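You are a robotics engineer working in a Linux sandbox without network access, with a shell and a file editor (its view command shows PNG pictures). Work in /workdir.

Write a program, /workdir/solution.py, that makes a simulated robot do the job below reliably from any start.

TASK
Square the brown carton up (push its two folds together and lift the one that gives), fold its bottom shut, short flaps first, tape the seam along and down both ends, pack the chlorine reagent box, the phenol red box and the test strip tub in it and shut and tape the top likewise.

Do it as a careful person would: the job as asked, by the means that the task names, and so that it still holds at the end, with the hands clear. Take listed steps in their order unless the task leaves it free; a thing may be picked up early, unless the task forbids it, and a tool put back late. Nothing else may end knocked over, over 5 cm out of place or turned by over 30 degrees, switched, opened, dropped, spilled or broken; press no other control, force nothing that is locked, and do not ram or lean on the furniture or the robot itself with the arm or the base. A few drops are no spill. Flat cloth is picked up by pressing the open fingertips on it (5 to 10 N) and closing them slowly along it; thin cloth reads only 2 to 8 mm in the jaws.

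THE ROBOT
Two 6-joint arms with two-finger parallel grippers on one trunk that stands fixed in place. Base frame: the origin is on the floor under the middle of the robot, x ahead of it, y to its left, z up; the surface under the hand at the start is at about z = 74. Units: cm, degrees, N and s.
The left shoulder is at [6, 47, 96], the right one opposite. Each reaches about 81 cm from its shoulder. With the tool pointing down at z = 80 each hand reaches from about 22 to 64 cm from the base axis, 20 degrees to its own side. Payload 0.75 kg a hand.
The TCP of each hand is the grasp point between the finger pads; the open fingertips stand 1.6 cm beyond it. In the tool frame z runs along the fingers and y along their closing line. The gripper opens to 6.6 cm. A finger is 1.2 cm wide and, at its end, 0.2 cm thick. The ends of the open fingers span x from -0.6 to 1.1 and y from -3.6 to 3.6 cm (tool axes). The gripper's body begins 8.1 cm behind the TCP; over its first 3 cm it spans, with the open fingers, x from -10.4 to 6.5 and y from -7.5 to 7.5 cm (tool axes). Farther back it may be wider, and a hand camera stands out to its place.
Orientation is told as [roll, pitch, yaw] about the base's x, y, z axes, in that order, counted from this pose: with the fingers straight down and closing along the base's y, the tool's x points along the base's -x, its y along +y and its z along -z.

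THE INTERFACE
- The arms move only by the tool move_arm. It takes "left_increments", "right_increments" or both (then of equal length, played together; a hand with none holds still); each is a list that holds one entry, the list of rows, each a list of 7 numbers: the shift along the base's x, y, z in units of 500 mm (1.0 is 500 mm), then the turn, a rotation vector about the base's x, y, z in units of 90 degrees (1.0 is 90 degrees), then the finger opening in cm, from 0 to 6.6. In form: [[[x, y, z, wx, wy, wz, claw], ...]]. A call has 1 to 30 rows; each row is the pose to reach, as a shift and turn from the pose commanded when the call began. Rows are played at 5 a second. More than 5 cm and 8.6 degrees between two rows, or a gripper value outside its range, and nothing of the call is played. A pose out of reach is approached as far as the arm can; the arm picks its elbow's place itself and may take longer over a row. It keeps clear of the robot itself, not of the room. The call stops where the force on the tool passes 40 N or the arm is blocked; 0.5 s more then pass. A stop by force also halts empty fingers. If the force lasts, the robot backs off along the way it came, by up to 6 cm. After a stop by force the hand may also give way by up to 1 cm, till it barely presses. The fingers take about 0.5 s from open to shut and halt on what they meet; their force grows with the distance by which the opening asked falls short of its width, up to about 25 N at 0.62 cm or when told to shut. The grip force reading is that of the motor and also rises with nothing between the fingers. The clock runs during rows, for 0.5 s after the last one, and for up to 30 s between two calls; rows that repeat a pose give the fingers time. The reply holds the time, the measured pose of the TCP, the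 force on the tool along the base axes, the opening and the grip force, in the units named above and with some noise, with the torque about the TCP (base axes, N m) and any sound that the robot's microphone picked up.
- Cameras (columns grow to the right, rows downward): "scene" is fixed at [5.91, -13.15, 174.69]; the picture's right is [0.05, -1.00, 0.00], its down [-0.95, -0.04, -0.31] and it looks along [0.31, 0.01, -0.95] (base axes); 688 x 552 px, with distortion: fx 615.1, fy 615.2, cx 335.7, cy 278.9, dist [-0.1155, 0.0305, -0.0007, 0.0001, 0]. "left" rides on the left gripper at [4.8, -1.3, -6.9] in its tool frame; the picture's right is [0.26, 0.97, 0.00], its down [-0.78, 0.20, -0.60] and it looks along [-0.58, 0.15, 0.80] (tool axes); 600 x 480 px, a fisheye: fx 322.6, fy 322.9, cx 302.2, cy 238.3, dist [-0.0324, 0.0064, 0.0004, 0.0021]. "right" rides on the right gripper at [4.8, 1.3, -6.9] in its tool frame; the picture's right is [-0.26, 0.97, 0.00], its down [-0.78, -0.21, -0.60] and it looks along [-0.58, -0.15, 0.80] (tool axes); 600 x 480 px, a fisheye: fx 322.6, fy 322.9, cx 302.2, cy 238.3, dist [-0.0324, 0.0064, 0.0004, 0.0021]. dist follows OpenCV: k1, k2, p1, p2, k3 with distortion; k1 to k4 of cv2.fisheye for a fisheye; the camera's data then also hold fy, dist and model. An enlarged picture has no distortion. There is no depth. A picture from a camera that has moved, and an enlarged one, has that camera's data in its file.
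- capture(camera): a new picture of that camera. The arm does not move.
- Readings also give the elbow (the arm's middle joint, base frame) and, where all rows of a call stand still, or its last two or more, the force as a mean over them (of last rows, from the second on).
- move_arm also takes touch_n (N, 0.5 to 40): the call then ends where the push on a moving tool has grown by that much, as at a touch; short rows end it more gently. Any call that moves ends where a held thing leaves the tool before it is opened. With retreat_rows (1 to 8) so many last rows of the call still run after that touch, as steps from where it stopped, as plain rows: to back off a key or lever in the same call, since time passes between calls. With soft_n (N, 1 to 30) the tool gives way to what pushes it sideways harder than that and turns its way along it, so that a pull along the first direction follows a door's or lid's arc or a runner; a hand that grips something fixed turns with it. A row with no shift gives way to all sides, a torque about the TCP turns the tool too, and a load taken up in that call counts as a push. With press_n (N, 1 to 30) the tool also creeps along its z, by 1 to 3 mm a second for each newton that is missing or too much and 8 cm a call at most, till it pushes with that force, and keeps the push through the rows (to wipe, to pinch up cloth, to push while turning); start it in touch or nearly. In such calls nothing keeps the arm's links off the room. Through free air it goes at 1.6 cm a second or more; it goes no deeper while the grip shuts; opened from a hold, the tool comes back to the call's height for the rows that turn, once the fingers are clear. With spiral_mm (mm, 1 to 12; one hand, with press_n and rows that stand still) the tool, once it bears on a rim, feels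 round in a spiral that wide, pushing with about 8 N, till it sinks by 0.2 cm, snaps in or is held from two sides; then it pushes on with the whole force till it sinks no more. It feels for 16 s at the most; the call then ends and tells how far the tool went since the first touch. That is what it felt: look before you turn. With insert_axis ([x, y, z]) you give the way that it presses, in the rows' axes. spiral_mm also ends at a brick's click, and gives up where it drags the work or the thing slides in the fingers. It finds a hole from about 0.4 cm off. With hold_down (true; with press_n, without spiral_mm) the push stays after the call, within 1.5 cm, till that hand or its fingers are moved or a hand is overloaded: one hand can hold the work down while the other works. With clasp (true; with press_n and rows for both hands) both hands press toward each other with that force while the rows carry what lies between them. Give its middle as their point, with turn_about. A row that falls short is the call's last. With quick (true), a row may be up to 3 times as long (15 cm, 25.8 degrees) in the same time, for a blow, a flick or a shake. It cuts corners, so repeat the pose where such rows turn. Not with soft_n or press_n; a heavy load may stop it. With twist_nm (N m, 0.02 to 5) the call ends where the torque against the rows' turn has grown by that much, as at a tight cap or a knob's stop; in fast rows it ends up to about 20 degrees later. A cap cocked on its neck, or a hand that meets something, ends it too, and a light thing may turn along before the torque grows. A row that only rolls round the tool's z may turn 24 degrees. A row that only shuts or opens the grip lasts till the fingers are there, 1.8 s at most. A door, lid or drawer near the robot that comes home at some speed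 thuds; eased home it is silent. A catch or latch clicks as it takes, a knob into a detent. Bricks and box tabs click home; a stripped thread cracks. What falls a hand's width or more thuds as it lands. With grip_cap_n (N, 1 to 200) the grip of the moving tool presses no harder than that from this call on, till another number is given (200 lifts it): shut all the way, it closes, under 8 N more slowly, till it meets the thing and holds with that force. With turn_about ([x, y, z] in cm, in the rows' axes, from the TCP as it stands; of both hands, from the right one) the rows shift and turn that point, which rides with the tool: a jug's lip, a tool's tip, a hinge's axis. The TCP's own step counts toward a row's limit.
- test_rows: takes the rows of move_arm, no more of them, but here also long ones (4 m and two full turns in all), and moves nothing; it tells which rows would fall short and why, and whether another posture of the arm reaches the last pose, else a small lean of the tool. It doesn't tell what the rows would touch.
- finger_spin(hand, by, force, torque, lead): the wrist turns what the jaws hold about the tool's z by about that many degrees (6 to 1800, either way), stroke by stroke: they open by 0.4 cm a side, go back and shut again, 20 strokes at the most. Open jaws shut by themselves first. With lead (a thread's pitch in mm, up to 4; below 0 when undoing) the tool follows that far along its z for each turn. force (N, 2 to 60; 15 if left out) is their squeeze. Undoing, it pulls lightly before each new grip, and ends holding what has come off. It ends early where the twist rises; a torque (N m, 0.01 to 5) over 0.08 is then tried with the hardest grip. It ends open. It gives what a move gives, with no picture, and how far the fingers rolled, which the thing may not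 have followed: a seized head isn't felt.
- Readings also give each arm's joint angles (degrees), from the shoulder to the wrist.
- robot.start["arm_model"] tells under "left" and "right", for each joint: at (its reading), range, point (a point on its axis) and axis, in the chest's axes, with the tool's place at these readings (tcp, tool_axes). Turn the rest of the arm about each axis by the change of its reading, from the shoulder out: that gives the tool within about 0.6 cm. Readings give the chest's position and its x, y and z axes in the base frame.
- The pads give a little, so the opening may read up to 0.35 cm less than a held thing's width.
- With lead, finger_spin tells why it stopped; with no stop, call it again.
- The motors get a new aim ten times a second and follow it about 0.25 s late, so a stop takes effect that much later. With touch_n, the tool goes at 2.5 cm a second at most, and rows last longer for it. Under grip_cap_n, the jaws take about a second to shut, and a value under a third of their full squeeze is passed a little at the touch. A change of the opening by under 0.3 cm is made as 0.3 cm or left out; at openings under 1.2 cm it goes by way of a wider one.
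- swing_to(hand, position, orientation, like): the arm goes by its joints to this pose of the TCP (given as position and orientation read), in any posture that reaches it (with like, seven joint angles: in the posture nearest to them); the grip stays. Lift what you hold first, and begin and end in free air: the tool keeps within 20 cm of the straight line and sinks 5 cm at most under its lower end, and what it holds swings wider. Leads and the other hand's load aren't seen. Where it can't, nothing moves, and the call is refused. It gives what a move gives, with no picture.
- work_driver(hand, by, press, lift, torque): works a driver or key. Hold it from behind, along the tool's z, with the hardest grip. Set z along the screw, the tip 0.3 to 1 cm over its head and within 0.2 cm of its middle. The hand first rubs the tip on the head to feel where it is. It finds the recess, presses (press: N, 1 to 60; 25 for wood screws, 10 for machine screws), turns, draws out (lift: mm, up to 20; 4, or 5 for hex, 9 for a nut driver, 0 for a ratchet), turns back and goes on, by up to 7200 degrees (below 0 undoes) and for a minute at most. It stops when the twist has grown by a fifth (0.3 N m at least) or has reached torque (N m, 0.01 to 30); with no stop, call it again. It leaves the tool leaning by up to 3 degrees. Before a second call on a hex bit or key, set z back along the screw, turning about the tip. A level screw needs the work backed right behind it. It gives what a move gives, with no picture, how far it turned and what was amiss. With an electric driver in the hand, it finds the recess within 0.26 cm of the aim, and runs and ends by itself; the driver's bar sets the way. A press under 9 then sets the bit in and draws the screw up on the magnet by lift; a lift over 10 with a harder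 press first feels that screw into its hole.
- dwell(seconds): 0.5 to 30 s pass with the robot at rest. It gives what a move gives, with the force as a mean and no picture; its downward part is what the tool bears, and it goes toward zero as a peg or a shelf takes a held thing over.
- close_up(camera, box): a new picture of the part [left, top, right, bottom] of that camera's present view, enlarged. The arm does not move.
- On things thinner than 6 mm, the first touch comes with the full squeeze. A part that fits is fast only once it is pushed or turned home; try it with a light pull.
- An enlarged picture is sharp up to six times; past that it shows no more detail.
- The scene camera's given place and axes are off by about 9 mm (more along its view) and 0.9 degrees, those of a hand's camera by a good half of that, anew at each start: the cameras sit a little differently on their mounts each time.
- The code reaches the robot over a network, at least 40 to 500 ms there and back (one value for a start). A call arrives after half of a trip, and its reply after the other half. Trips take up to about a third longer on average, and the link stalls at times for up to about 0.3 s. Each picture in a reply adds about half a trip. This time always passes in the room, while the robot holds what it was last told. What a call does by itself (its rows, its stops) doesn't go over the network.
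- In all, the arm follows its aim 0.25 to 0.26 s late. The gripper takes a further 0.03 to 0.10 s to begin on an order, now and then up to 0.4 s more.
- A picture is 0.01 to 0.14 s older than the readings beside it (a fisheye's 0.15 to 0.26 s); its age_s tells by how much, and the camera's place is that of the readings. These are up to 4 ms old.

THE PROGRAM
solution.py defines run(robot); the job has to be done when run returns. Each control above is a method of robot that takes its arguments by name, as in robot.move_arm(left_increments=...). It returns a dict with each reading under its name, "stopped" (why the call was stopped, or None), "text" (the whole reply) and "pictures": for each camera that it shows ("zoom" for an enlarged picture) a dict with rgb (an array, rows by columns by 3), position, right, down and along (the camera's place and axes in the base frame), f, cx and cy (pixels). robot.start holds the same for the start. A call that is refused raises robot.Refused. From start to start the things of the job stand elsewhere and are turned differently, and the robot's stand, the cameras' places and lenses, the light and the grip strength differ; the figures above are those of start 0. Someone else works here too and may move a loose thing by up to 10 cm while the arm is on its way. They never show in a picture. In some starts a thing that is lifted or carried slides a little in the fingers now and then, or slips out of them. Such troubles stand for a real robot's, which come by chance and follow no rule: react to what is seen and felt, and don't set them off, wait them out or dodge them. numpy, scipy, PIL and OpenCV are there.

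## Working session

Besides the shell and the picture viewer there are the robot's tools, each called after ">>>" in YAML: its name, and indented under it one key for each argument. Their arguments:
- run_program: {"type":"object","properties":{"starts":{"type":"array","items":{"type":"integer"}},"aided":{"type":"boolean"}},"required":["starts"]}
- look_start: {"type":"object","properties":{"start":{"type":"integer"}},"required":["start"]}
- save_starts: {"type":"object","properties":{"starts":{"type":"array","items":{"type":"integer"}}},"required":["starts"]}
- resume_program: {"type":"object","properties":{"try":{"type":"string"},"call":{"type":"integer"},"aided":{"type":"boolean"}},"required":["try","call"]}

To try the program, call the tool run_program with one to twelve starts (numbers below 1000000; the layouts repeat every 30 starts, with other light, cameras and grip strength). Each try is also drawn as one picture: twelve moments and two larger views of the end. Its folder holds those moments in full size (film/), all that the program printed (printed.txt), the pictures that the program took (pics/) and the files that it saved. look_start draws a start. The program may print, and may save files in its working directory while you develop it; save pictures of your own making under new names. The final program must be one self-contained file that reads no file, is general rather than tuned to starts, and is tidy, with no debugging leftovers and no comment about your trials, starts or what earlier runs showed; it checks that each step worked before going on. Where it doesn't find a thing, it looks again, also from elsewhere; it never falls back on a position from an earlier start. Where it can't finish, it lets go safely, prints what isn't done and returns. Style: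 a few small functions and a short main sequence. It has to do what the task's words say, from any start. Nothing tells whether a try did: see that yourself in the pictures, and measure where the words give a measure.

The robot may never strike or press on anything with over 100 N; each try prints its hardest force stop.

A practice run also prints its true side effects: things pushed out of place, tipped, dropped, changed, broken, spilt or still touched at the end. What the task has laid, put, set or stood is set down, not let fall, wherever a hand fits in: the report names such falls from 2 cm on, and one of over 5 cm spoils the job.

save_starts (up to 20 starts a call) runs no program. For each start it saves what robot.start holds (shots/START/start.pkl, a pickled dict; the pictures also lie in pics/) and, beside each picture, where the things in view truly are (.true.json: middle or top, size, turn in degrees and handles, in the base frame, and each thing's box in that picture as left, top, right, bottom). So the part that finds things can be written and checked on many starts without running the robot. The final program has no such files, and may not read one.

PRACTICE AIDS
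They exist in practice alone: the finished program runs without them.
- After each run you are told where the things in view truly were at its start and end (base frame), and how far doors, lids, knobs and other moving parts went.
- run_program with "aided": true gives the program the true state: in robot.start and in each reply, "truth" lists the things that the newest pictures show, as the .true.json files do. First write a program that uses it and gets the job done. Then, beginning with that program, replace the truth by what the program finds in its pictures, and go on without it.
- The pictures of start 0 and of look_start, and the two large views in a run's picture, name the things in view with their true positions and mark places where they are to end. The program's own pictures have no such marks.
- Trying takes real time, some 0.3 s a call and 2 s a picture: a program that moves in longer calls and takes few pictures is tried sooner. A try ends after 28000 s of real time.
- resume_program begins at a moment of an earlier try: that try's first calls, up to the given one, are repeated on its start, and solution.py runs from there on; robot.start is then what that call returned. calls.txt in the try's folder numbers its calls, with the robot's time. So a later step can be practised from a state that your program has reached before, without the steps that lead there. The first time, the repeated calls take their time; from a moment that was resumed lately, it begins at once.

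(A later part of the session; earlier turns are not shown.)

```bash
cd /workdir && cat tl && ./tl 128_start10 0 900 | cut -c1-170 | tail -110
```

```text
#!/bin/bash
# tl RUN from to : compact gun trace
awk -F'[][]' -v a=$2 -v b=$3 '$2>=a&&$2<=b' runs/$1/log.txt | sed -E "s/ T[-0-9.]+//; s/\] [^|]*\|/]/; s/'//g; s/ \[[-0-9. ]+\] ro/ ro/" | cut -c1-${4:-135}
[326] == 7 tape the bottom t=561
[330] find carton lr [35.9 -6.8 79 90.9 88 88 43.2 45.2] err [0.1 0.3 1] s0.83 moved 0.0 W=87 bb=42 fb=44 ft=2 lb=87 rb=88
[332] find tape g r [42.9 -61.4 33.3] err [0.3 -0.1 1.3] s0.92 moved 74.9
[336] find tape g rr [42.9 -61.3 32.3] err [0.3 -0 0.3] s0.97 moved 0.1
[338] find tape g r [42.7 -61.4 32.4] err [0.1 -0.1 0.4] s0.93 moved 0.1
[347] [15.4 -56.2 -15.2] e[0.1 0 -0.1] F8 C[-0.1 0.1 -0.4] p0 k-1 ro [30.2 -46 -14.7] w6.61 [taker=1.71]
[348] [15.5 -56.2 -15.2] e[0.1 0 -0.1] F8 C[-0.1 0.1 -0.4] p0 k-1 ro [30.2 -46 -14.7] w2.2
[349] [16.9 -54.9 4.8] e[0.1 -0 -0.1] F9 C[-0.1 0.1 -0.4] p49 k-0 ro [30.9 -45.2 -3.3] w2.2
[350] [10.4 -41.9 9.3] e[0.1 0 0] F9 C[-0.1 0.1 -0.4] p48 k-1 ro [18.5 -30.7 -3.8] w2.2
[364] VARIANT 10 8
[365] [10 -41.9 9.4] e[-0.2 0.1 0.1] F6 C[-0.1 0.4 0.4] p48 k-1 ro [-4.3 -41.3 -3.8] w2.2
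[366] [0.9 -25.1 -0.1] e[0 0 0] F8 C[-0.1 0.4 0.4] p48 k-0 ro [0.7 -23.6 -0.7] w2.2
[367] [1 -14.6 -2.6] e[0 -0 0.2] F10 C[-0.1 0.4 0.4] p49 k-1 ro [0.6 -12.9 -3] w2.2
[370] [0.9 -14.6 -2.9] e[-0.1 -0 -0.2] F10 C[-0 0.4 0.4] p48 k-1 ro [0.5 -13.1 -3.3] w2.2
[371] [1.1 -9.5 -3.2] e[0.1 -0.2 -0.2] F3 C[-0 0.4 0.4] p40 k-0 ro [0.8 -10.5 -3.5] w2.2
[372] [1 -9.5 -3.2] e[0 -0.2 -0.2] F2 C[-0 0.4 0.4] p40 k-1 ro [0.6 -10.6 -3.5] w2.2
[373] [14.2 -13.2 -4.1] e[-0.3 -0.2 -0.1] F11 C[-0 0.4 0.4] p40 k-0 ro [13.9 -14.3 -4.3] w2.2
[374] [14.3 -0 -5] e[-0.2 -0 -0] F13 C[-0 0.4 0.4] p39 k-0 ro [14.1 -0 -5.3] w2.2
[378] [14 -0.2 -5.5] e[0.1 -0.2 -0] F17 C[-0 0.4 0.4] p40 k-0 ro [13.8 0.1 -5.8] w2.2
[379] [9.3 0.4 -5.8] e[-1.2 0.4 -0.3] F19 C[-0.2 0.4 0.4] p39 k11 ro [12.7 0.6 -6.7] w2.49
[380] [9.1 0.3 -3.1] e[-1.3 0.3 -0.6] F17 C[-0.2 0.4 0.4] p38 k11 ro [12.6 0.4 -3.6] w2.49 [rip]
[381] [9.1 0.5 -0.4] e[-1.4 0.5 -0.4] F13 C[-0.2 0.4 0.4] p38 k11 ro [12.6 0.6 -0.8] w2.49 [rip, rip]
[382] [12.8 0.1 0] e[-0.2 0.1 0] F16 C[-0.2 0.4 0.4] p48 k0 ro [12.8 2.6 -0.7] w2.2
[383] [9.2 -0 3.3] e[0 -0 -0.4] F16 C[-0.2 0.4 0.4] p47 k-0 ro [9.2 2.4 2.6] w2.2
[387] [8.8 -0.5 2.7] e[-0.4 -0.5 0] F13 C[-0.2 0.4 0.4] p46 k-0 ro [8.7 1.6 2] w2.2
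[388] [8.9 -0.3 2.7] e[-0.3 -0.3 0.1] F2 C[-0.2 0.4 0.4] p46 k-0 ro [8.7 1.8 2] w2.2
[389] [8.9 -0.3 2.7] e[-0.3 -0.3 0.1] F2 C[-0.2 0.4 0.4] p46 k-0 ro [8.7 1.8 2] w2.2
[390] [8.9 -0.3 2.7] e[-0.3 -0.3 0] F3 C[-0.2 0.4 0.4] p47 k-0 ro [8.7 1.9 2] w2.2
[391] [1.6 -0.3 2.6] e[0.6 -0.3 -0.1] F12 C[-0.2 0.4 0.4] p45 k0 ro [1.5 1.4 1.9] w2.2 [rip, rip, rip]
[392] [-0.4 -18.2 5.7] e[-0.4 -0.2 -0.3] F7 C[-0.2 0.4 0.4] p44 k-0 ro [-0.5 -16.6 4.9] w2.2 [snap]
[392] VARIANT 5 8
[393] [10.3 -42 9.3] e[0.1 -0.1 0] F7 C[-0.2 0.4 0.4] p48 k-1 ro [-4.5 -41.6 -4.1] w2.2
[394] [0.9 -25.1 -0.2] e[-0.1 0.1 -0.1] F6 C[-0.2 0.4 0.4] p48 k0 ro [0.7 -24 -1.2] w2.2
[395] [0.8 -14.7 -2.7] e[-0.2 -0.1 -0] F10 C[-0.2 0.4 0.4] p47 k-0 ro [0.6 -13.7 -3.6] w2.2
[399] [0.8 -14.9 -2.8] e[-0.2 -0.3 -0.1] F9 C[-0.2 0.4 0.4] p47 k-0 ro [0.6 -13.9 -3.7] w2.2
[400] [1.2 -9.6 -2.9] e[0.2 -0.3 0.1] F2 C[-0.2 0.4 0.4] p40 k-1 ro [0.7 -10.7 -3.6] w2.2
[401] [1.2 -9.6 -3] e[0.2 -0.3 0] F3 C[-0.2 0.4 0.4] p40 k-1 ro [0.7 -10.7 -3.6] w2.17
[402] [14.2 -13 -3.9] e[-0.3 0 0.1] F12 C[-0.2 0.4 0.4] p39 k-1 ro [13.7 -14.4 -4.5] w2.17
[403] [14.2 -0 -5.1] e[-0.3 -0 -0.1] F14 C[-0.2 0.4 0.4] p40 k-0 ro [14 0.1 -5.8] w2.17
[407] [14.1 -0 -5.3] e[0.2 -0 0.2] F18 C[-0.2 0.4 0.4] p40 k-1 ro [13.8 0.1 -6] w2.17
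[408] [9.4 0.4 -5.7] e[-1.1 0.4 -0.2] F22 C[-0.5 0.5 1.2] p39 k9 ro [12.2 0.5 -6.9] w2.41
[409] [8.9 0.4 -3] e[-1.6 0.4 -0.5] F16 C[-0.8 0.9 3] p39 k9 ro [11.8 0.4 -4] w2.41 [rip]
[410] [8.5 0.7 -0.3] e[-1.9 0.7 -0.3] F14 C[-1 1.2 5.1] p39 k9 ro [11.6 0.6 -1.2] w2.41
[411] [12.8 0.1 0.2] e[-0.2 0.1 0.2] F17 C[-1.1 1.2 5.1] p47 k0 ro [12.9 2.4 -1] w2.17
[412] [9.1 -0 3.3] e[-0.1 -0 -0.4] F16 C[-1.1 1.2 5.1] p47 k-0 ro [9 2.1 2.2] w2.17
[416] [8.8 -0.6 3.1] e[-0.4 -0.6 0] F15 C[-1.1 1.2 5.1] p46 k-0 ro [8.8 1.3 1.9] w2.17 [snap, rip]
[417] [8.9 -0.5 3.1] e[-0.3 -0.5 0.1] F6 C[-1.1 1.2 5.1] p47 k-3 ro [8.1 1.7 1.9] w2.23
[418] [8.9 -0.5 3.1] e[-0.3 -0.5 0.1] F6 C[-1.1 1.2 5.1] p47 k-3 ro [7.9 1.7 2] w2.23
[419] [8.9 -0.5 3.1] e[-0.3 -0.5 0.1] F9 C[-1.1 1.2 5.1] p47 k-3 ro [7.9 1.8 2] w2.2
[420] [1.6 -0.3 2.9] e[0.6 -0.3 -0.2] F12 C[-1.1 1.2 5.1] p43 k-0 ro [1.5 0.6 1.9] w2.17 [rip, rip, rip]
[421] [-0.1 -18.1 5.9] e[-0.1 -0.1 -0.1] F7 C[-1.1 1.2 5.1] p43 k0 ro [-0.1 -17.1 4.8] w2.17 [snap]
[421] VARIANT 14 11
[422] [10.2 -41.9 9.3] e[-0.1 0.1 0] F10 C[-1.1 1.2 5.1] p47 k-1 ro [-5.1 -41.3 -4.2] w2.17
[423] [0.8 -25.2 -0.1] e[-0.2 -0 -0] F8 C[-1.1 1.2 5.1] p47 k-1 ro [0.3 -24.6 -1.4] w2.17
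[424] [0.8 -14.7 -2.7] e[-0.2 -0.1 0.1] F9 C[-1.1 1.2 5.1] p47 k-1 ro [0.4 -13.8 -3.9] w2.17
[428] [0.8 -14.8 -2.8] e[-0.1 -0.1 -0.1] F9 C[-1.1 1.2 5.1] p46 k-1 ro [0.5 -14.1 -4] w2.17
[429] [1.2 -9.6 -3] e[0.2 -0.3 -0] F2 C[-1.1 1.2 5.1] p43 k-1 ro [0.6 -9.9 -4.1] w2.2
[430] [1.1 -9.5 -3] e[0.1 -0.2 -0] F4 C[-1.1 1.2 5.1] p42 k-1 ro [0.6 -9.9 -4.2] w2.17
[431] [14.3 -13 -4] e[-0.2 0 0] F12 C[-1.1 1.2 5.1] p43 k-1 ro [13.9 -13.5 -5.1] w2.17
[432] [14.3 -0 -5.1] e[-0.2 -0 -0.1] F15 C[-1.1 1.2 5.1] p43 k-1 ro [14.1 0.7 -6.1] w2.17
[436] [14.1 0.1 -5.3] e[0.2 0.1 0.2] F17 C[-1.1 1.2 5.1] p43 k-1 ro [13.6 1 -6.4] w2.17
[437] [9.1 0.7 -5.6] e[-1.4 0.7 -0.1] F21 C[-1.1 1.2 5.1] p44 k8 ro [11.4 2.2 -7.3] w2.32
[438] [8.8 0.7 -2.9] e[-1.7 0.7 -0.4] F19 C[-1.2 1.3 5.6] p44 k7 ro [11.2 2 -4.5] w2.32 [rip]
[439] [8.6 0.8 -0.2] e[-1.8 0.8 -0.2] F14 C[-1.3 1.3 5.9] p44 k8 ro [11.2 2.1 -1.6] w2.35 [rip]
[440] [12.9 0.1 -0.1] e[-0.1 0.1 -0.1] F17 C[-1.3 1.3 6.1] p46 k0 ro [13 2.1 -1.6] w2.17
[441] [9.1 0.1 3.4] e[-0.1 0.1 -0.3] F16 C[-1.3 1.3 6.1] p47 k0 ro [9.4 2.1 1.9] w2.17
[444] [8.7 -0.3 3.4] e[-0.5 -0.3 0] F6 C[-1.3 1.3 6.1] p46 k1 ro [9 1.6 1.9] w2.17 [rip]
[445] [8.7 -0.3 3.4] e[-0.5 -0.3 0] F5 C[-1.3 1.3 6.1] p46 k-0 ro [8.8 1.4 1.9] w2.17
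[446] [8.7 -0.3 3.4] e[-0.5 -0.3 0] F5 C[-1.3 1.3 6.1] p46 k-0 ro [8.8 1.4 1.9] w2.17
[447] [8.7 -0.3 3.4] e[-0.5 -0.3 0] F6 C[-1.3 1.3 6.1] p45 k-0 ro [8.8 1.4 1.9] w2.17
[448] [1.9 -0.4 3.2] e[0.9 -0.4 -0.2] F12 C[-1.3 1.3 6.1] p42 k1 ro [2.3 0.1 1.9] w2.17 [rip]
[449] [-0.1 -18.1 5.8] e[-0.1 -0.1 -0.2] F7 C[-1.3 1.3 6.1] p44 k-0 ro [-0.1 -16.7 4.4] w2.17 [snap]
[450] [-0.2 -18.1 5.7] e[-0.2 -0.1 -0.3] F7 C[-1.3 1.4 6.1] p44 k-0 ro [-0.2 -16.7 4.3] w2.17
[451] [10.2 -41.9 9.4] e[-0 0 0.1] F8 C[-1.3 1.4 6.1] p46 k-0 ro [-5.5 -41.6 -4.1] w2.17
[452] [10.1 -42 9.1] e[-0.1 0 -0.2] F7 C[-1.3 1.4 6.1] p46 k-1 ro [18.9 -29.4 -4.2] w2.17
[453] [16.7 -55 2.5] e[-0.1 -0 -0.3] F3 C[-1.3 1.4 6.1] p47 k-0 ro [31.8 -44.3 -5.1] w2.17
[454] [16.1 -55.6 -10] e[0.1 0.1 0.3] F2 C[-1.3 1.4 6.1] p29 k-1 ro [31.9 -44.7 -15] w2.17
[455] [14.7 -56.7 -15.3] e[-0.3 0 -0.1] F6 C[-1.3 1.4 6.1] p1 k-1 ro [30.7 -45.4 -14.7] w2.17
[456] [14.7 -56.7 -15.3] e[-0.2 0 -0.1] F4 C[-1.3 1.4 6.1] p0 k-1 ro [30.8 -45.7 -14.6] w6.61
[457] [14.9 -56.6 -3.5] e[-0 0.1 -0.3] F5 C[-1.3 1.4 6.1] p0 k-2 ro [30.8 -45.7 -14.7] w6.61
```

```bash
cd /workdir && cat core.py
```

```text
"""Square a carton up, shut and tape its bottom, pack three things, shut and tape its top.

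Lengths are in cm, angles in degrees and forces in N. A pose is (position, axes) in the base frame.
"""
import re
from collections import namedtuple
from contextlib import contextmanager, suppress
from itertools import chain, islice, product, takewhile

import cv2
import numpy as np
from scipy.spatial.transform import Rotation

X, Y, Z = np.eye(3)
ZERO = np.zeros(3)
DOWN = np.diag([-1.0, 1.0, -1.0])
TABLE = 74.0
OPEN = 6.6


class Trouble(Exception):
    """A step did not work."""


# ---------------------------------------------------------------- geometry

def vec(*parts):
    return np.array(parts, float)


def norm(v):
    return np.linalg.norm(v, axis=-1)


def unit(v):
    return np.asarray(v, float) / norm(v)


def cos(angle):
    return np.cos(np.radians(angle))


def sin(angle):
    return np.sin(np.radians(angle))


def wrap(angle, period=360):
    return (angle + period / 2) % period - period / 2


def heading(v):
    return np.degrees(np.arctan2(v[1], v[0]))


def turn(vector):
    return cv2.Rodrigues(np.radians(vector))[0]


def rot(axis, angle):
    return turn(axis * angle)


def rotvec(R):
    return Rotation.from_matrix(R).as_rotvec(degrees=True)


def point(pose, local):
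    return pose[0] + np.asarray(local) @ pose[1].T


def within(pose, local, axes):
    """A pose that is given in the frame of another, in the base frame."""
    return point(pose, local), pose[1] @ axes


def raised(pose, height):
    return pose[0] + Z * height, pose[1]


def backed(pose, distance):
    return point(pose, -Z * distance), pose[1]


def on_table(x, y, yaw):
    return vec(x, y, TABLE), rot(Z, yaw)


def between(a, b, share):
    """The pose that lies this share of the way from a to b."""
    return a[0] + (b[0] - a[0]) * share, turn(rotvec(b[1] @ a[1].T) * share) @ a[1]


def gap(a, b):
    """The distance and the angle between two poses."""
    return norm(b[0] - a[0]), norm(rotvec(b[1] @ a[1].T))


# ---------------------------------------------------------------- arms

UPPER, FORE, HAND, CRANK = 30.58, 30.0, 19.97, 11.24
JOINT_RANGE = np.array([[-170, 170], [-100, 67], [26, 170], [-170, 170], [10, 122], [-170, 170]])
STIFFNESS = vec(90, 300, 235, 70, 180, 13)  # N m a radian
FLANGE = np.array([[0.0, 0, 1], [0, 1, 0], [-1, 0, 0]])


class Arm:
    """One arm: its kinematics, its readings and the lag of its soft joints. Its poses are those of its tip."""

    def __init__(self, name, reply):
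        self.name = name
        self.side = 1 if name == "left" else -1
        self.shoulder = vec(6, 47 * self.side, 96)
        self.errors = np.zeros(15)  # the camera's place and axes, the joints' zeros, the shoulder's place
        self.whites = []  # the table's colour in its camera's pictures
        self.grip = OPEN
        self.tip, self.push = ZERO, ZERO  # the point of the tool that does the work, and the force it is to exert
        self.load_at, self.load = ZERO, ZERO  # the same for a weight that is carried
        self.read(reply)
        self.rebase()

    def read(self, reply):
        R = Rotation.from_euler("xyz", reply[self.name + "_orientation"], degrees=True).as_matrix() @ DOWN
        self.q = self.inverse(vec(*reply[self.name + "_position"]), R)
        self.width = reply[self.name + "_grip_width"]

    def rebase(self):
        """Take the measured pose as the one wanted."""
        self.joints = self.turning_point = self.q
        self.lagging, self.trim, self.push = vec(0, -0.7, -0.1, 0, 0, 0), np.zeros(6), ZERO
        self.command = self.forward(self.q - self.lag(self.q))

    def forward(self, q):
        R = rot(Z, -self.side * q[0]) @ rot(Y, q[1])
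        wrist = self.shoulder + R @ vec(sin(CRANK), 0, cos(CRANK)) * UPPER
        R = R @ rot(Y, q[2] - 90)
        wrist = wrist + R[:, 0] * FORE
        R = R @ rot(X, -self.side * q[3]) @ rot(Y, q[4]) @ rot(X, -self.side * q[5]) @ FLANGE
        return wrist + R[:, 2] * HAND, R

    def inverse(self, p, R):
        """The joints for a pose of the TCP, with the elbow up and the wrist bent forward."""
        d = p - R[:, 2] * HAND - self.shoulder
        reach, span = norm(d[:2]), norm(d)
        bend = np.arccos(np.clip((UPPER ** 2 + span ** 2 - FORE ** 2) / (2 * UPPER * span), -1, 1))
        upper = heading((reach, d[2])) + np.degrees(bend)
        fore = heading((reach - UPPER * cos(upper), d[2] - UPPER * sin(upper)))
        wrist = (rot(Z, heading(d)) @ rot(Y, -fore)).T @ R @ FLANGE.T
        a, b, c = Rotation.from_matrix(wrist).as_euler("XYX", degrees=True)
        s = -self.side
        return vec(s * heading(d), 90 - CRANK - upper, CRANK + upper - fore, s * a, b, s * c)

    def pose_at(self, q, tip=ZERO):
        """Where this point of the tool truly is at these readings."""
        p, R = self.forward(q + self.errors[6:12])
        return p + self.errors[12:] + R @ tip, R

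    def solve(self, pose):
        return self.inverse(point(pose, -self.tip) - self.errors[12:], pose[1]) - self.errors[6:12]

    def reaches(self, *poses):
        return all(((q > JOINT_RANGE[:, 0]) & (q < JOINT_RANGE[:, 1])).all() for q in map(self.solve, poses))

    @property
    def pose(self):
        return self.pose_at(self.q, self.tip)

    @property
    def aim(self):
        return self.pose_at(self.joints, self.tip)

    @property
    def error(self):
        return self.pose[0] - self.aim[0]

    def lag(self, q):
        """How far the joints rest from their command, through gravity and friction."""
        elbow = cos(q[1] + q[2] - 90)
        shoulder = elbow + 1.58 * sin(q[1] + CRANK)
        sag = vec(0, 0.53 * shoulder, 0.38 * elbow, 0, 0, 0)
        friction = vec(0.12, 0.39 * shoulder + 0.09, 0.36 * elbow + 0.1, 0.14, 0.14, 0.14)
        return sag + friction * self.lagging

    def give(self, q, force, at):
        """How far the command must lead the joints for this point of the tool to exert a force."""
        if not force.any():
            return 0
        points = np.array([self.pose_at(q + step, at)[0] for step in np.eye(7, 6, -1) * 0.1])
        return np.degrees((points[1:] - points[0]) @ force / 100 / np.radians(0.1) / STIFFNESS)

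    def lead(self, q):
        """Set the command that brings the joints to these readings, coming from the last ones."""
        moved = np.abs(q - self.turning_point) > 0.06
        self.lagging = np.where(moved, np.sign(self.turning_point - q), self.lagging)
        self.turning_point = np.where(moved, q, self.turning_point)
        self.trim = self.trim * np.exp(-np.abs(q - self.joints) / 15)
        self.joints = q
        strain = self.give(q, self.push, self.tip) + self.give(q, self.load, self.load_at)
        self.command = self.forward(q - self.lag(q) + self.trim + strain)

    def correct(self):
        """Make the next command take up what the joints still lack."""
        lack = self.joints - self.q
        off = np.abs(lack) > 0.08
        same_way = np.sign(lack) == -self.lagging
        self.trim = np.clip(self.trim + np.where(off, np.where(same_way, lack, 0.4 * lack), 0), -2, 2)
        self.lagging = np.where(off, -np.sign(lack), self.lagging)

    def resync(self):
        """After a long move in free air, put what is amiss down to the reckoning of the command."""
        (p, R), (wanted, axes) = self.forward(self.q), self.forward(self.joints)
        self.command = self.command[0] + p - wanted, R @ axes.T @ self.command[1]


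class Rig:
    """The robot: both arms and their cameras."""

    def __init__(self, robot):
        self.robot = robot
        self.left, self.right = self.arms = Arm("left", robot.start), Arm("right", robot.start)
        self.sounds = []

    @property
    def free(self):
        return [arm for arm in self.arms if not arm.load.any()]

    def take(self, reply):
        for arm in self.arms:
            arm.read(reply)
        for line in reply["text"].splitlines():
            self.sounds += re.findall("rip|snap", line) if line.startswith("heard") else []
        hindrance = "a pose is out of reach" if "hand out of reach" in reply["text"] else reply["stopped"]
        if hindrance and "left the tool" not in hindrance:
            for arm in self.arms:
                arm.rebase()
            raise Trouble(hindrance)

    def send(self, arms, commands, **options):
        """Go on from the first of these commands through the others. Something sliding off a finger is no hindrance."""
        steps = commands[:1]
        for command in commands[1:]:
            legs = list(zip(steps[-1], command))
            parts = int(np.max([gap(*leg) for leg in legs] / vec(4.7, 8.2))) + 1
            steps += [[between(*leg, (k + 1) / parts) for leg in legs] for k in range(parts)]
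        while steps[1:]:
            call = {}
            for arm, ((p, R), *poses) in zip(arms, zip(*steps[:31])):
                rows = [[*(to - p) / 50, *rotvec(axes @ R.T) / 90, arm.grip] for to, axes in poses]
                call[arm.name + "_increments"] = [np.array(rows).tolist()]
            reply = self.robot.move_arm(**call, **options)
            self.take(reply)
            if reply["stopped"]:
                row = re.search(r"row (\d+)", reply["stopped"])
                rest = steps[int(row[1]) if row else len(rows):]
                return self.send(arms, [[arm.forward(arm.q) for arm in arms], *rest], **options)
            steps = steps[30:]

    def play(self, tracks, hold=0, push=None, **options):
        """Play rows of joint readings for one or both arms, while their pushes change evenly."""
        n = max(len(rows) for rows in tracks.values())
        pushes = {arm: np.linspace(arm.push, (push or {}).get(arm, arm.push), n + 1)[1:] for arm in tracks}
        commands = [[arm.command for arm in tracks]]
        for i in range(n):
            for arm, rows in tracks.items():
                arm.push = pushes[arm][i]
                arm.lead(rows[i])
            commands.append([arm.command for arm in tracks])
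        self.send(list(tracks), commands + commands[-1:] * hold, **options)

    def move(self, routes, speed=3.0, push=None, **options):
        """Lead the tips together, straight from pose to pose of their routes, by so many cm a row."""
        change = max([norm(force - arm.push) for arm, force in (push or {}).items()], default=0)
        stations = list(zip(*([arm.aim, *route] for arm, route in routes.items())))
        tracks = {arm: [] for arm in routes}
        for starts, ends in zip(stations, stations[1:]):
            distance, angle = np.max([gap(a, b) for a, b in zip(starts, ends)], axis=0)
            n = int(np.ceil(max(0.5, distance / speed, angle / min(6, 4 * speed), change / 2.5 / len(stations[1:]))))
            for arm, a, b in zip(routes, starts, ends):
                tracks[arm] += [arm.solve(between(a, b, (i + 1) / n)) for i in range(n)]
        self.play(tracks, push=push, **options)

    def go(self, arm, *route, push=None, **options):
        self.move({arm: route or [arm.aim]}, push=None if push is None else {arm: push}, **options)

    def both(self, pose, stations, **options):
        """Move both arms through the poses that pose(arm, *station) gives."""
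        self.move({arm: [pose(arm, *station) for station in stations] for arm in self.arms}, **options)

    def shift(self, arm, *steps, **options):
        self.go(arm, *[(arm.aim[0] + step, arm.aim[1]) for step in np.cumsum(steps, axis=0)], **options)

    def swing(self, goals, speed=4.0, hold=1):
        """Take the arms to these poses by turning their joints evenly."""
        ways = {arm: np.linspace(arm.joints, arm.solve(goal), 11) for arm, goal in goals.items()}
        steps = [gap(arm.forward(a), arm.forward(b)) for arm, way in ways.items() for a, b in zip(way, way[1:])]
        n = int(np.ceil(10 * max(0.05, np.max(steps / vec(speed, 1.8 * speed)))))
        self.play({arm: np.linspace(way[0], way[-1], n + 1)[1:] for arm, way in ways.items()}, hold)

    def settle(self, *arms):
        """In free air, bring the measured poses to the wanted ones."""
        for _ in range(3):
            off = [arm for arm in arms if norm(arm.error) > 0.12]
            if not off:
                return
            for arm in off:
                arm.correct()
            self.move({arm: [arm.aim] for arm in off}, hold=1)

    def bear(self, arm, force, most):
        """Advance the tip along a force till it exerts it."""
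        way, start = unit(force), arm.aim[0]
        while (arm.aim[0] - start) @ way < most:
            before = arm.pose[0]
            self.shift(arm, way * max(arm.error @ way + 0.35, 0.15), push=force, hold=2)
            lack = -arm.error @ way
            if lack > (0.25 if (arm.pose[0] - before) @ way < 0.1 else 0.7):
                return self.shift(arm, -way * lack)
        raise Trouble(f"the {arm.name} hand met nothing")

    def clench(self, arm, opening, force=200):
        arm.grip = opening
        self.go(arm, hold=5, grip_cap_n=force)

    def wait(self, seconds):
        self.take(self.robot.dwell(seconds=seconds))

    def listen(self):
        """What the tape was heard to do since the last time: it rips off the roll, and snaps where a strip ends."""
        sounds, self.sounds = self.sounds, []
        return sounds

    def look(self, *arms):
        return [View(self.robot.capture(camera=arm.name)["pictures"][arm.name], arm) for arm in arms]
```

```bash
cd /workdir && sed -n 1,420p job.py
```

```text
# ---------------------------------------------------------------- common moves

WORK = vec(40, -2, 84)
SHUT_TIP, LOWER_TIP = vec(0.2, 0, 1.6), vec(0.2, -3.4, 1.6)
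BODY = box((-10.4, -7.5, -14), (6.5, 7.5, -8.1))  # of the gripper, in the tool's frame


def leaning(arm, angle):
    """The fingers down, closing along y and leaning towards the other arm."""
    return rot(X, -arm.side * angle) @ DOWN


def fits(arm, pose):
    """Whether the TCP can take this pose with the gripper clear of the table, the robot's base and the shoulder."""
    x, y, z = point(pose, BODY).T
    apart = np.hypot(x - arm.shoulder[0], y - arm.shoulder[1])
    return arm.reaches(pose) and ((z > TABLE + 2) & ((x > 19.5) | (z > 84.2)) & (apart > 15)).all()


def aimed(arm, target, axes, distance):
    """The pose from which a hand's camera sees a target clear of the fingers."""
    sight = axes @ unit([-0.25, 0.08 * arm.side, 1])
    return target - sight * distance - axes @ vec(4.8, -1.3 * arm.side, -6.9), axes


def set_hand(arm, opening, tip=ZERO):
    arm.grip, arm.tip = opening, tip


def rise(rig, *arms, height=103):
    """Take the hands straight up, as far as they reach."""
    routes = {}
    for arm in arms:
        poses = [raised(arm.aim, lift) for lift in np.arange(0, height - arm.aim[0][2], 1)]
        routes[arm] = [arm.aim, *filter(arm.reaches, poses)][-1:]
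    rig.move(routes, push=dict.fromkeys(arms, ZERO))


def withdraw(rig, *arms):
    """Take empty hands up and to the places from where they watch the work."""
    rise(rig, *arms)
    for arm in arms:
        set_hand(arm, OPEN)
    rig.swing({arm: aimed(arm, WORK, leaning(arm, 48), 46) for arm in arms}, hold=2)
    for arm in arms:
        arm.resync()


def watch(rig, thing, afresh=False):
    withdraw(rig, *rig.arms)
    thing.find(rig.look(*rig.arms), afresh)


def check_stayed(rig, thing, *arms):
    if not thing.stayed(rig.look(*arms)):
        raise Trouble(f"the {thing.name} was moved")


def hover(rig, thing, goals, height):
    """Bring the tips over their goals, make sure that the thing is still there, and lower them nearly."""
    rig.swing({arm: raised(goal, height) for arm, goal in goals.items()}, hold=2)
    check_stayed(rig, thing, *rig.free)
    rig.move({arm: [raised(goal, 1.5)] for arm, goal in goals.items()}, hold=1)
    rig.settle(*goals)


def survey(rig, arm, place, leans, known=(), distance=38):
    """Pictures of a place on the table with the hand leaning forward and inward, the known things left out."""
    views = []
    for forward, inward in leans:
        pose = aimed(arm, vec(*place, TABLE), rot(Y, -forward) @ leaning(arm, inward), distance)
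        if fits(arm, pose):
            rig.swing({arm: pose}, hold=2)
            views += rig.look(arm)
    for view, other in product(views, known):
        view.ignore(other)
    return views


def search(rig, arm, thing, places, known=()):
    """Look for a thing from one place after another, and then at it from all sides."""
    leans = [(0, 25), (0, 55), (35, 10), (0, -5)]
    for lean, place in product(leans, [thing.x[:2]] * int(thing.x[:2].any()) + places):
        with suppress(Trouble):
            thing.find(survey(rig, arm, place, [lean], known))
            return thing.find(survey(rig, arm, thing.x[:2], leans, known), afresh=True)
    raise Trouble(f"the {thing.name} is nowhere to be seen")


# ---------------------------------------------------------------- getting ready

ARM_ERRORS = vec(*[0.35] * 6, 0.6, 0.6, 0.6, 2, 2, 2, 0.5, 0.5, 0.5)
FLAT_STEPS = vec(2, 2, 8, 0)
SIGHTS = [(0, 0, -110), (-20, 60, -110), (20, 60, -110), (35, 60, -110), (20, 30, -55), (-20, 60, -55),
          (0, 60, 55), (-20, 30, 55), (0, 0, 55), (-20, 60, 110), (20, 30, 110), (35, 30, 110)]
SLOTS = vec((27, 16), (27, 26), (56, 26), (27, 18), (27, 24), (56, 28), (56, 24), (27, 21))  # clear of the work
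ITEM_AREA = [(42, 16), (34, 24), (50, 4), (50, 28), (34, 2)]


def park(rig, *arms):
    for arm in arms:
        set_hand(arm, OPEN)
    rig.swing({arm: (vec(30, 52 * arm.side, 104), leaning(arm, 20)) for arm in arms}, hold=2)


def calibrate(rig, carton):
    """Learn where the cameras and the joints' zeros truly are from pictures of the flat carton."""
    park(rig, *rig.arms)
    views = [view for y in (-30, -18, -6) for view in survey(rig, rig.right, (36, y), [(0, 25)], distance=46)]
    carton.x = carton.guesses(views, FLAT_STEPS)[0]
    park(rig, rig.right)
    middle, views = point(carton.pose, carton.middle), []
    for arm in rig.arms:
        for forward, inward, roll in SIGHTS:
            axes = rot(Y, -forward) @ leaning(arm, inward) @ rot(Z, roll * arm.side)
            poses = [aimed(arm, middle, axes, distance) for distance in (30, 38, 46, 56)]
            for pose in [pose for pose in poses if pose[0][0] > 26 and pose[0][2] > 89 and fits(arm, pose)][:1]:
                rig.swing({arm: pose}, hold=2)
                views += rig.look(arm)
        park(rig, arm)

    def shape(x):
        rig.left.errors, rig.right.errors = np.split(x[3:], 2)
        return lying_shape([*x[:3], 2])

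    for twist in (0, 20, -20, 40, -40):
        _, guess = climb(views, carton.model, vec(*carton.x[:2], carton.x[2] + twist, 2), FLAT_STEPS)
        x, support = fit(views, Model(shape, (CARD,), 0), np.r_[guess[:3], np.zeros(30)],
                         np.r_[5, 5, 8, ARM_ERRORS, ARM_ERRORS], (50, 40, 30, 30, 20, 20, 12, 12, 8, 5, 3, 3))
        shape(x if support > 0.7 else 0 * x)
        if support > 0.7:
            carton.x = vec(*x[:3], 2)
            return
    raise Trouble("the pictures of the carton do not agree")


def reach_for(rig, arm, item, hold):
    """Bring the open fingers round an item; hold is the TCP's pose in the item's frame."""
    set_hand(arm, OPEN)
    rig.swing({arm: backed(item.at(*hold), 12)}, hold=2)
    if item.find(rig.look(arm)) > 2:
        raise Trouble(f"the {item.name} was moved")
    rig.go(arm, backed(item.at(*hold), 5), hold=1)
    rig.settle(arm)
    rig.go(arm, item.at(*hold), speed=1.5, hold=1)


def grip(rig, arm, item):
    rig.clench(arm, 0, item.squeeze)
    check_held(arm, item)


def has(arm, item):
    return arm.grip == 0 and abs(arm.width - item.width) < 0.8


def check_held(arm, item):
    if not has(arm, item):
        raise Trouble(f"the {item.name} is not in the hand")


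@contextmanager
def holding(rig, arm, item, hold):
    """Pick an item up for some work. Where that fails, put it back."""
    reach_for(rig, arm, item, hold)
    grip(rig, arm, item)
    try:
        yield
    except Trouble:
        if has(arm, item):
            rise(rig, arm)
            rig.swing({arm: raised(item.at(*hold), 16)}, speed=3)
            put(rig, arm, item, hold, item.pose)
        raise


def put(rig, arm, item, hold, place):
    """Lower the item in the hand onto its place and let go."""
    pose = within(place, *hold)
    rig.go(arm, raised(pose, 2), hold=1)
    rig.settle(arm)
    check_held(arm, item)
    rig.go(arm, pose, speed=1, hold=1)
    rig.clench(arm, min(OPEN, item.width + 1.6))
    item.x = vec(*place[0][:2], heading(place[1][:, 0]))


def ways_to_move(arm, item, spots, things):
    """The grips, most upright first, that take an item to one of the free spots, and its pose there."""
    outward, room = unit((item.pose[0] - arm.shoulder) * (1, 1, 0)), vec(item.length / 2 + 1, 4.6)
    free = [spot for spot in spots if all(thing.clears(spot, room) for thing in things if thing is not item)]
    if item.round:
        item.x[2] = heading(outward)
    yaws = arm.side * vec(-30, -60, -90) if item.round else (0, 180)
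    for tilt, flip, spot, yaw in product(range(0, 56, 5), (0, 180), free, yaws):
        lean = rot(np.cross(outward, Z) @ item.pose[1], tilt)
        hold, place = (Z * (item.height - 0.4), lean @ rot(Z, flip) @ DOWN), on_table(*spot, yaw)
        ends = item.at(*hold), within(place, *hold)
        if abs(arm.solve(ends[1])[5]) < 120 and all(
                fits(arm, pose) and arm.reaches(raised(pose, 6), backed(pose, 12)) for pose in ends):
            yield arm, item, hold, place


def clear_table(rig, carton, items):
    """Set the items aside, each in a slot and lengthwise. What the left hand cannot reach, the right one passes."""
    for item in items:
        search(rig, rig.left, item, ITEM_AREA, [carton])
    for _ in range(7):
        loose, things = [item for item in items if not item.stowed()], [carton, *items]
        if not loose:
            return
        ways = chain(*[ways_to_move(rig.left, item, SLOTS, things) for item in loose],
                     *[ways_to_move(rig.right, item, item.x[:2] + vec((-8, 8), (-3, 9), (-11, 3)), things)
                       for item in loose])
        for arm, item, hold, place in islice(ways, 1):
            park(rig, rig.left if arm is rig.right else rig.right)
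            with holding(rig, arm, item, hold):
                rig.shift(arm, Z * 6)
                rig.swing({arm: raised(within(place, *hold), 6)}, speed=3)
                put(rig, arm, item, hold, place)
            set_hand(arm, OPEN)
            rig.go(arm, backed(arm.aim, 12), hold=2)
            item.find(rig.look(arm))
    raise Trouble("the items cannot be set aside")


def slide(rig, carton, spots, stations):
    """Press fingertips on these spots of the flat carton and lead it through the stations."""
    for arm in spots:
        set_hand(arm, 0, SHUT_TIP)
    hover(rig, carton, {arm: carton.at((*spot, 0.8), DOWN) for arm, spot in spots.items()}, 8)
    for arm in spots:
        rig.bear(arm, -Z * 6, 3)
    rig.move({arm: [within(on_table(*x), (*spot, arm.aim[0][2] - TABLE), DOWN) for x in stations]
              for arm, spot in spots.items()}, speed=1.2, hold=2)


def drag(rig, carton):
    """Slide the flat carton to where both hands can work on it. At first only the right one may reach it."""
    goal = vec(44.2, -1, -2)
    for _ in range(6):
        watch(rig, carton)
        x = carton.x[:3]
        if (np.abs(goal - x) < (1.1, 2, 5)).all():
            return
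        end = goal + np.clip(goal - x, (-0.3, -0.8, -2), (0.3, 0.8, 2))  # the fingers trail
        stations = (end[0], min(x[1], end[1]), end[2]), end
        if rig.left.reaches(*[within(on_table(*place), (-4, 9, 11), DOWN) for place in (x, *stations)]):
            slide(rig, carton, {rig.left: (-4, 9), rig.right: (0, -14)}, stations)
        else:
            slide(rig, carton, {rig.right: (0, -6.5)}, [x + Y * max(3, -6 - x[1])])
    raise Trouble("the carton does not slide into place")


# ---------------------------------------------------------------- squaring up

def loosen(rig, carton):
    """Pin the lower layer and lift the right fold, so that the carton no longer lies dead flat."""
    left, right = rig.arms
    for arm in rig.arms:
        set_hand(arm, OPEN, LOWER_TIP)
    hover(rig, carton, {left: carton.at((-13.8, 4, 0), rot(Y, -35) @ rot(Z, -90) @ DOWN),
                        right: carton.at((-8.5, -28, 0), leaning(right, 42))}, 10)
    across, along, _ = carton.pose[1].T
    for arm in rig.arms:
        rig.bear(arm, -Z * 3, 3)
        rig.shift(arm, Z * (0.6 if arm is left else 0.2), push=ZERO, hold=1)
        rig.settle(arm)
    rig.shift(left, across * 2, speed=0.5, hold=1)
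    rig.bear(left, -Z * 6, 2)
    rig.shift(right, along * 2.4, push=along * 6, speed=0.5, hold=1)
    start, axes = right.aim
    arc = [(start + (along * (1 - cos(angle)) + Z * sin(angle)) * 15, axes) for angle in (0, 10, 20, 30)]
    rig.go(right, *arc, speed=1, hold=10)
    rig.go(right, *arc[::-1], (start - along * 3.5 + Z * 0.5, axes), push=ZERO, speed=1.5)
    rig.shift(left, Z * 1.2 - across * 0.6, Z * 6 - across, push=ZERO)


def stop_left_fold(rig, carton, ready):
    """Set the left fingers against the left fold, and bring the right ones to the pose that is given."""
    set_hand(rig.left, 0, SHUT_TIP)
    hover(rig, carton, {rig.left: carton.at((0, 13, 0), leaning(rig.left, 45)), rig.right: raised(ready, -1.5)}, 8)
    rig.bear(rig.left, -Z * 3, 3)
    rig.shift(rig.left, Z * 0.35, push=ZERO)
    rig.shift(rig.left, carton.pose[1] @ (0, -1.3, 0), speed=0.5)
    rig.shift(rig.left, -Z * 0.35, push=-Z * 3)


def clear_left_fold(rig, carton):
    rig.shift(rig.left, carton.pose[1] @ (0, 2, 3), carton.pose[1] @ (0, 12, 14), push=ZERO)


def push_folds(rig, carton):
    """Push the two folds together, and lift the right one as it gives."""
    def finger(angle, out=0):
        place = vec(0, -9.7 - out - 15.2 * cos(angle), max(0.9, 15.2 * sin(angle) - 1.2))
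        return carton.at(place, DOWN)

    set_hand(rig.right, 0, SHUT_TIP)
    stop_left_fold(rig, carton, finger(carton.x[3], 3))
    rig.go(rig.right, *map(finger, np.linspace(carton.x[3], 80, 12)), speed=0.8, hold=1)
    rig.wait(4)
    rig.go(rig.right, *[finger(angle, out) for angle, out in ((70, 0.5), (55, 1.5), (45, 3), (45, 8))], speed=1.5)
    clear_left_fold(rig, carton)
    carton.x[3] = 45


def overbend(rig, carton, farthest):
    """Take the right fold between the fingers and lead it past square, for it springs back."""
    def corner(angle, radius):
        place = vec(0, -10.5 - radius * cos(angle), 0.35 + radius * sin(angle))
        return carton.at(place, leaning(right, 90 - max(42, angle / 2 + 5)))

    right, first = rig.right, min(carton.x[3], 88)
    set_hand(right, 2.4)
    stop_left_fold(rig, carton, backed(corner(first, 15.6), 4))
    rig.go(right, *[corner(angle, 15.4) for angle in np.linspace(first, 88, 7)], corner(88, 15), speed=1)
    clear_left_fold(rig, carton)
    rig.go(right, *[corner(angle, 15.2) for angle in np.linspace(95, farthest, 6)], speed=1, hold=1)
    rig.wait(5)
    rig.go(right, *[corner(angle, 15.8) for angle in np.linspace(farthest, 85, 6)], speed=1.5)
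    rig.go(right, backed(right.aim, 5))
    carton.x[3] = 88


def square(rig, carton):
    farthest = 128
    for _ in range(9):
        watch(rig, carton)
        carton.x[3] = abs(carton.x[3])
        if carton.x[3] > 76:
            return
        if carton.x[3] < 5.5:
            drag(rig, carton)
            loosen(rig, carton)
        elif carton.x[3] < 28:
            push_folds(rig, carton)
        else:
            overbend(rig, carton, farthest)
            farthest = min(farthest + 5, 135)
    raise Trouble("the carton does not stay square")


# ---------------------------------------------------------------- turning the carton

ON_FLAPS, ON_BOTTOM = 17.7, 10.5  # the heights of the upper hinges
ACROSS, ALONG, TURNED = vec(39, 0, 0), vec(36.5, -7, 80), vec(37, -2, -90)  # the places where it is worked on


def clasping(arm, angle, dip):
    """The fingers towards the other hand, rolled about y. At a great dip their slippery shells would touch first."""
    return rot(X, arm.side * dip) @ rot(Y, angle) @ np.column_stack([-Z, X * arm.side, -Y * arm.side])


def clasp(rig, carton, hand, station, force):
    """Press the carton between both hands; hand(arm, *station, out) is a hand's pose so far out from it."""
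    rig.swing({arm: raised(hand(arm, *station, 9), 10) for arm in rig.arms})
    hover(rig, carton, {arm: hand(arm, *station, 9) for arm in rig.arms}, 1.5)
    rig.both(hand, [(*station, 3), (*station, 0.8)], speed=1.5)
    rig.both(hand, [station], push={arm: -Y * arm.side * force for arm in rig.arms}, hold=2)


def unclasp(rig, hand, station):
    rig.both(hand, [(*station, 1)], push=dict.fromkeys(rig.arms, ZERO))
    rig.both(hand, [(*station, 5)], speed=1.5)


def roll(rig, carton, half, force, start, end):
    """Clasp the carton between the fingertips of both hands, lift it, roll it about y and set it down.

    start and end hold the point between the hands, the yaw, the roll and the dip of the fingers.
    """
    def hand(arm, x, y, z, yaw, angle, dip, out=0):
        return within((vec(x, y, z), rot(Z, yaw)), Y * arm.side * (half + out), clasping(arm, angle, dip))

    def check_clasp():
        if (rig.right.error - rig.left.error)[1] > force / 7:
            raise Trouble("the carton is not between the hands")

    clasp(rig, carton, hand, start, force)
    check_clasp()
    aloft = np.linspace(start, end, 13)
    aloft[:, 2] = TABLE + 19.5
    rig.both(hand, aloft[:1], speed=0.8)
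    check_clasp()
    rig.both(hand, aloft[1:], speed=1.5)
    check_clasp()
    rig.both(hand, [end], speed=0.8, hold=2)
    unclasp(rig, hand, end)


def true_up(rig, carton):
    """Clasp the end walls between the open fingertips and twist them square, for a skewed carton jams its flaps."""
    def hand(arm, x, y, yaw, angle, out=0):
        axes = rot(Z, angle - 90) @ clasping(arm, 180, 5)
        return within(on_table(x, y, yaw), (0, arm.side * (11.35 + out), ON_FLAPS - 4.5), axes)

    beyond = 0
    for _ in range(4):
        watch(rig, carton)
        start, lack = carton.x[:4], 90 - carton.x[3]
        if abs(lack) < 3:
            return
        beyond += np.clip(lack, -6, 6)
        for arm in rig.arms:
            set_hand(arm, OPEN, SHUT_TIP)
        clasp(rig, carton, hand, start, 5)
        rig.both(hand, [(*ACROSS, 90 + beyond)], speed=0.4, hold=1)
        rig.wait(15)
        rig.both(hand, [(*ACROSS, 90)], speed=0.4, hold=1)
        unclasp(rig, hand, (*ACROSS, 90))
        carton.x[:4] = *ACROSS, 90
    raise Trouble("the carton does not stay square")


def stand(rig, carton):
    """Stand the lying carton on its top flaps. The open right fingers keep it from swinging and from folding up."""
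    if not carton.hinge:
```

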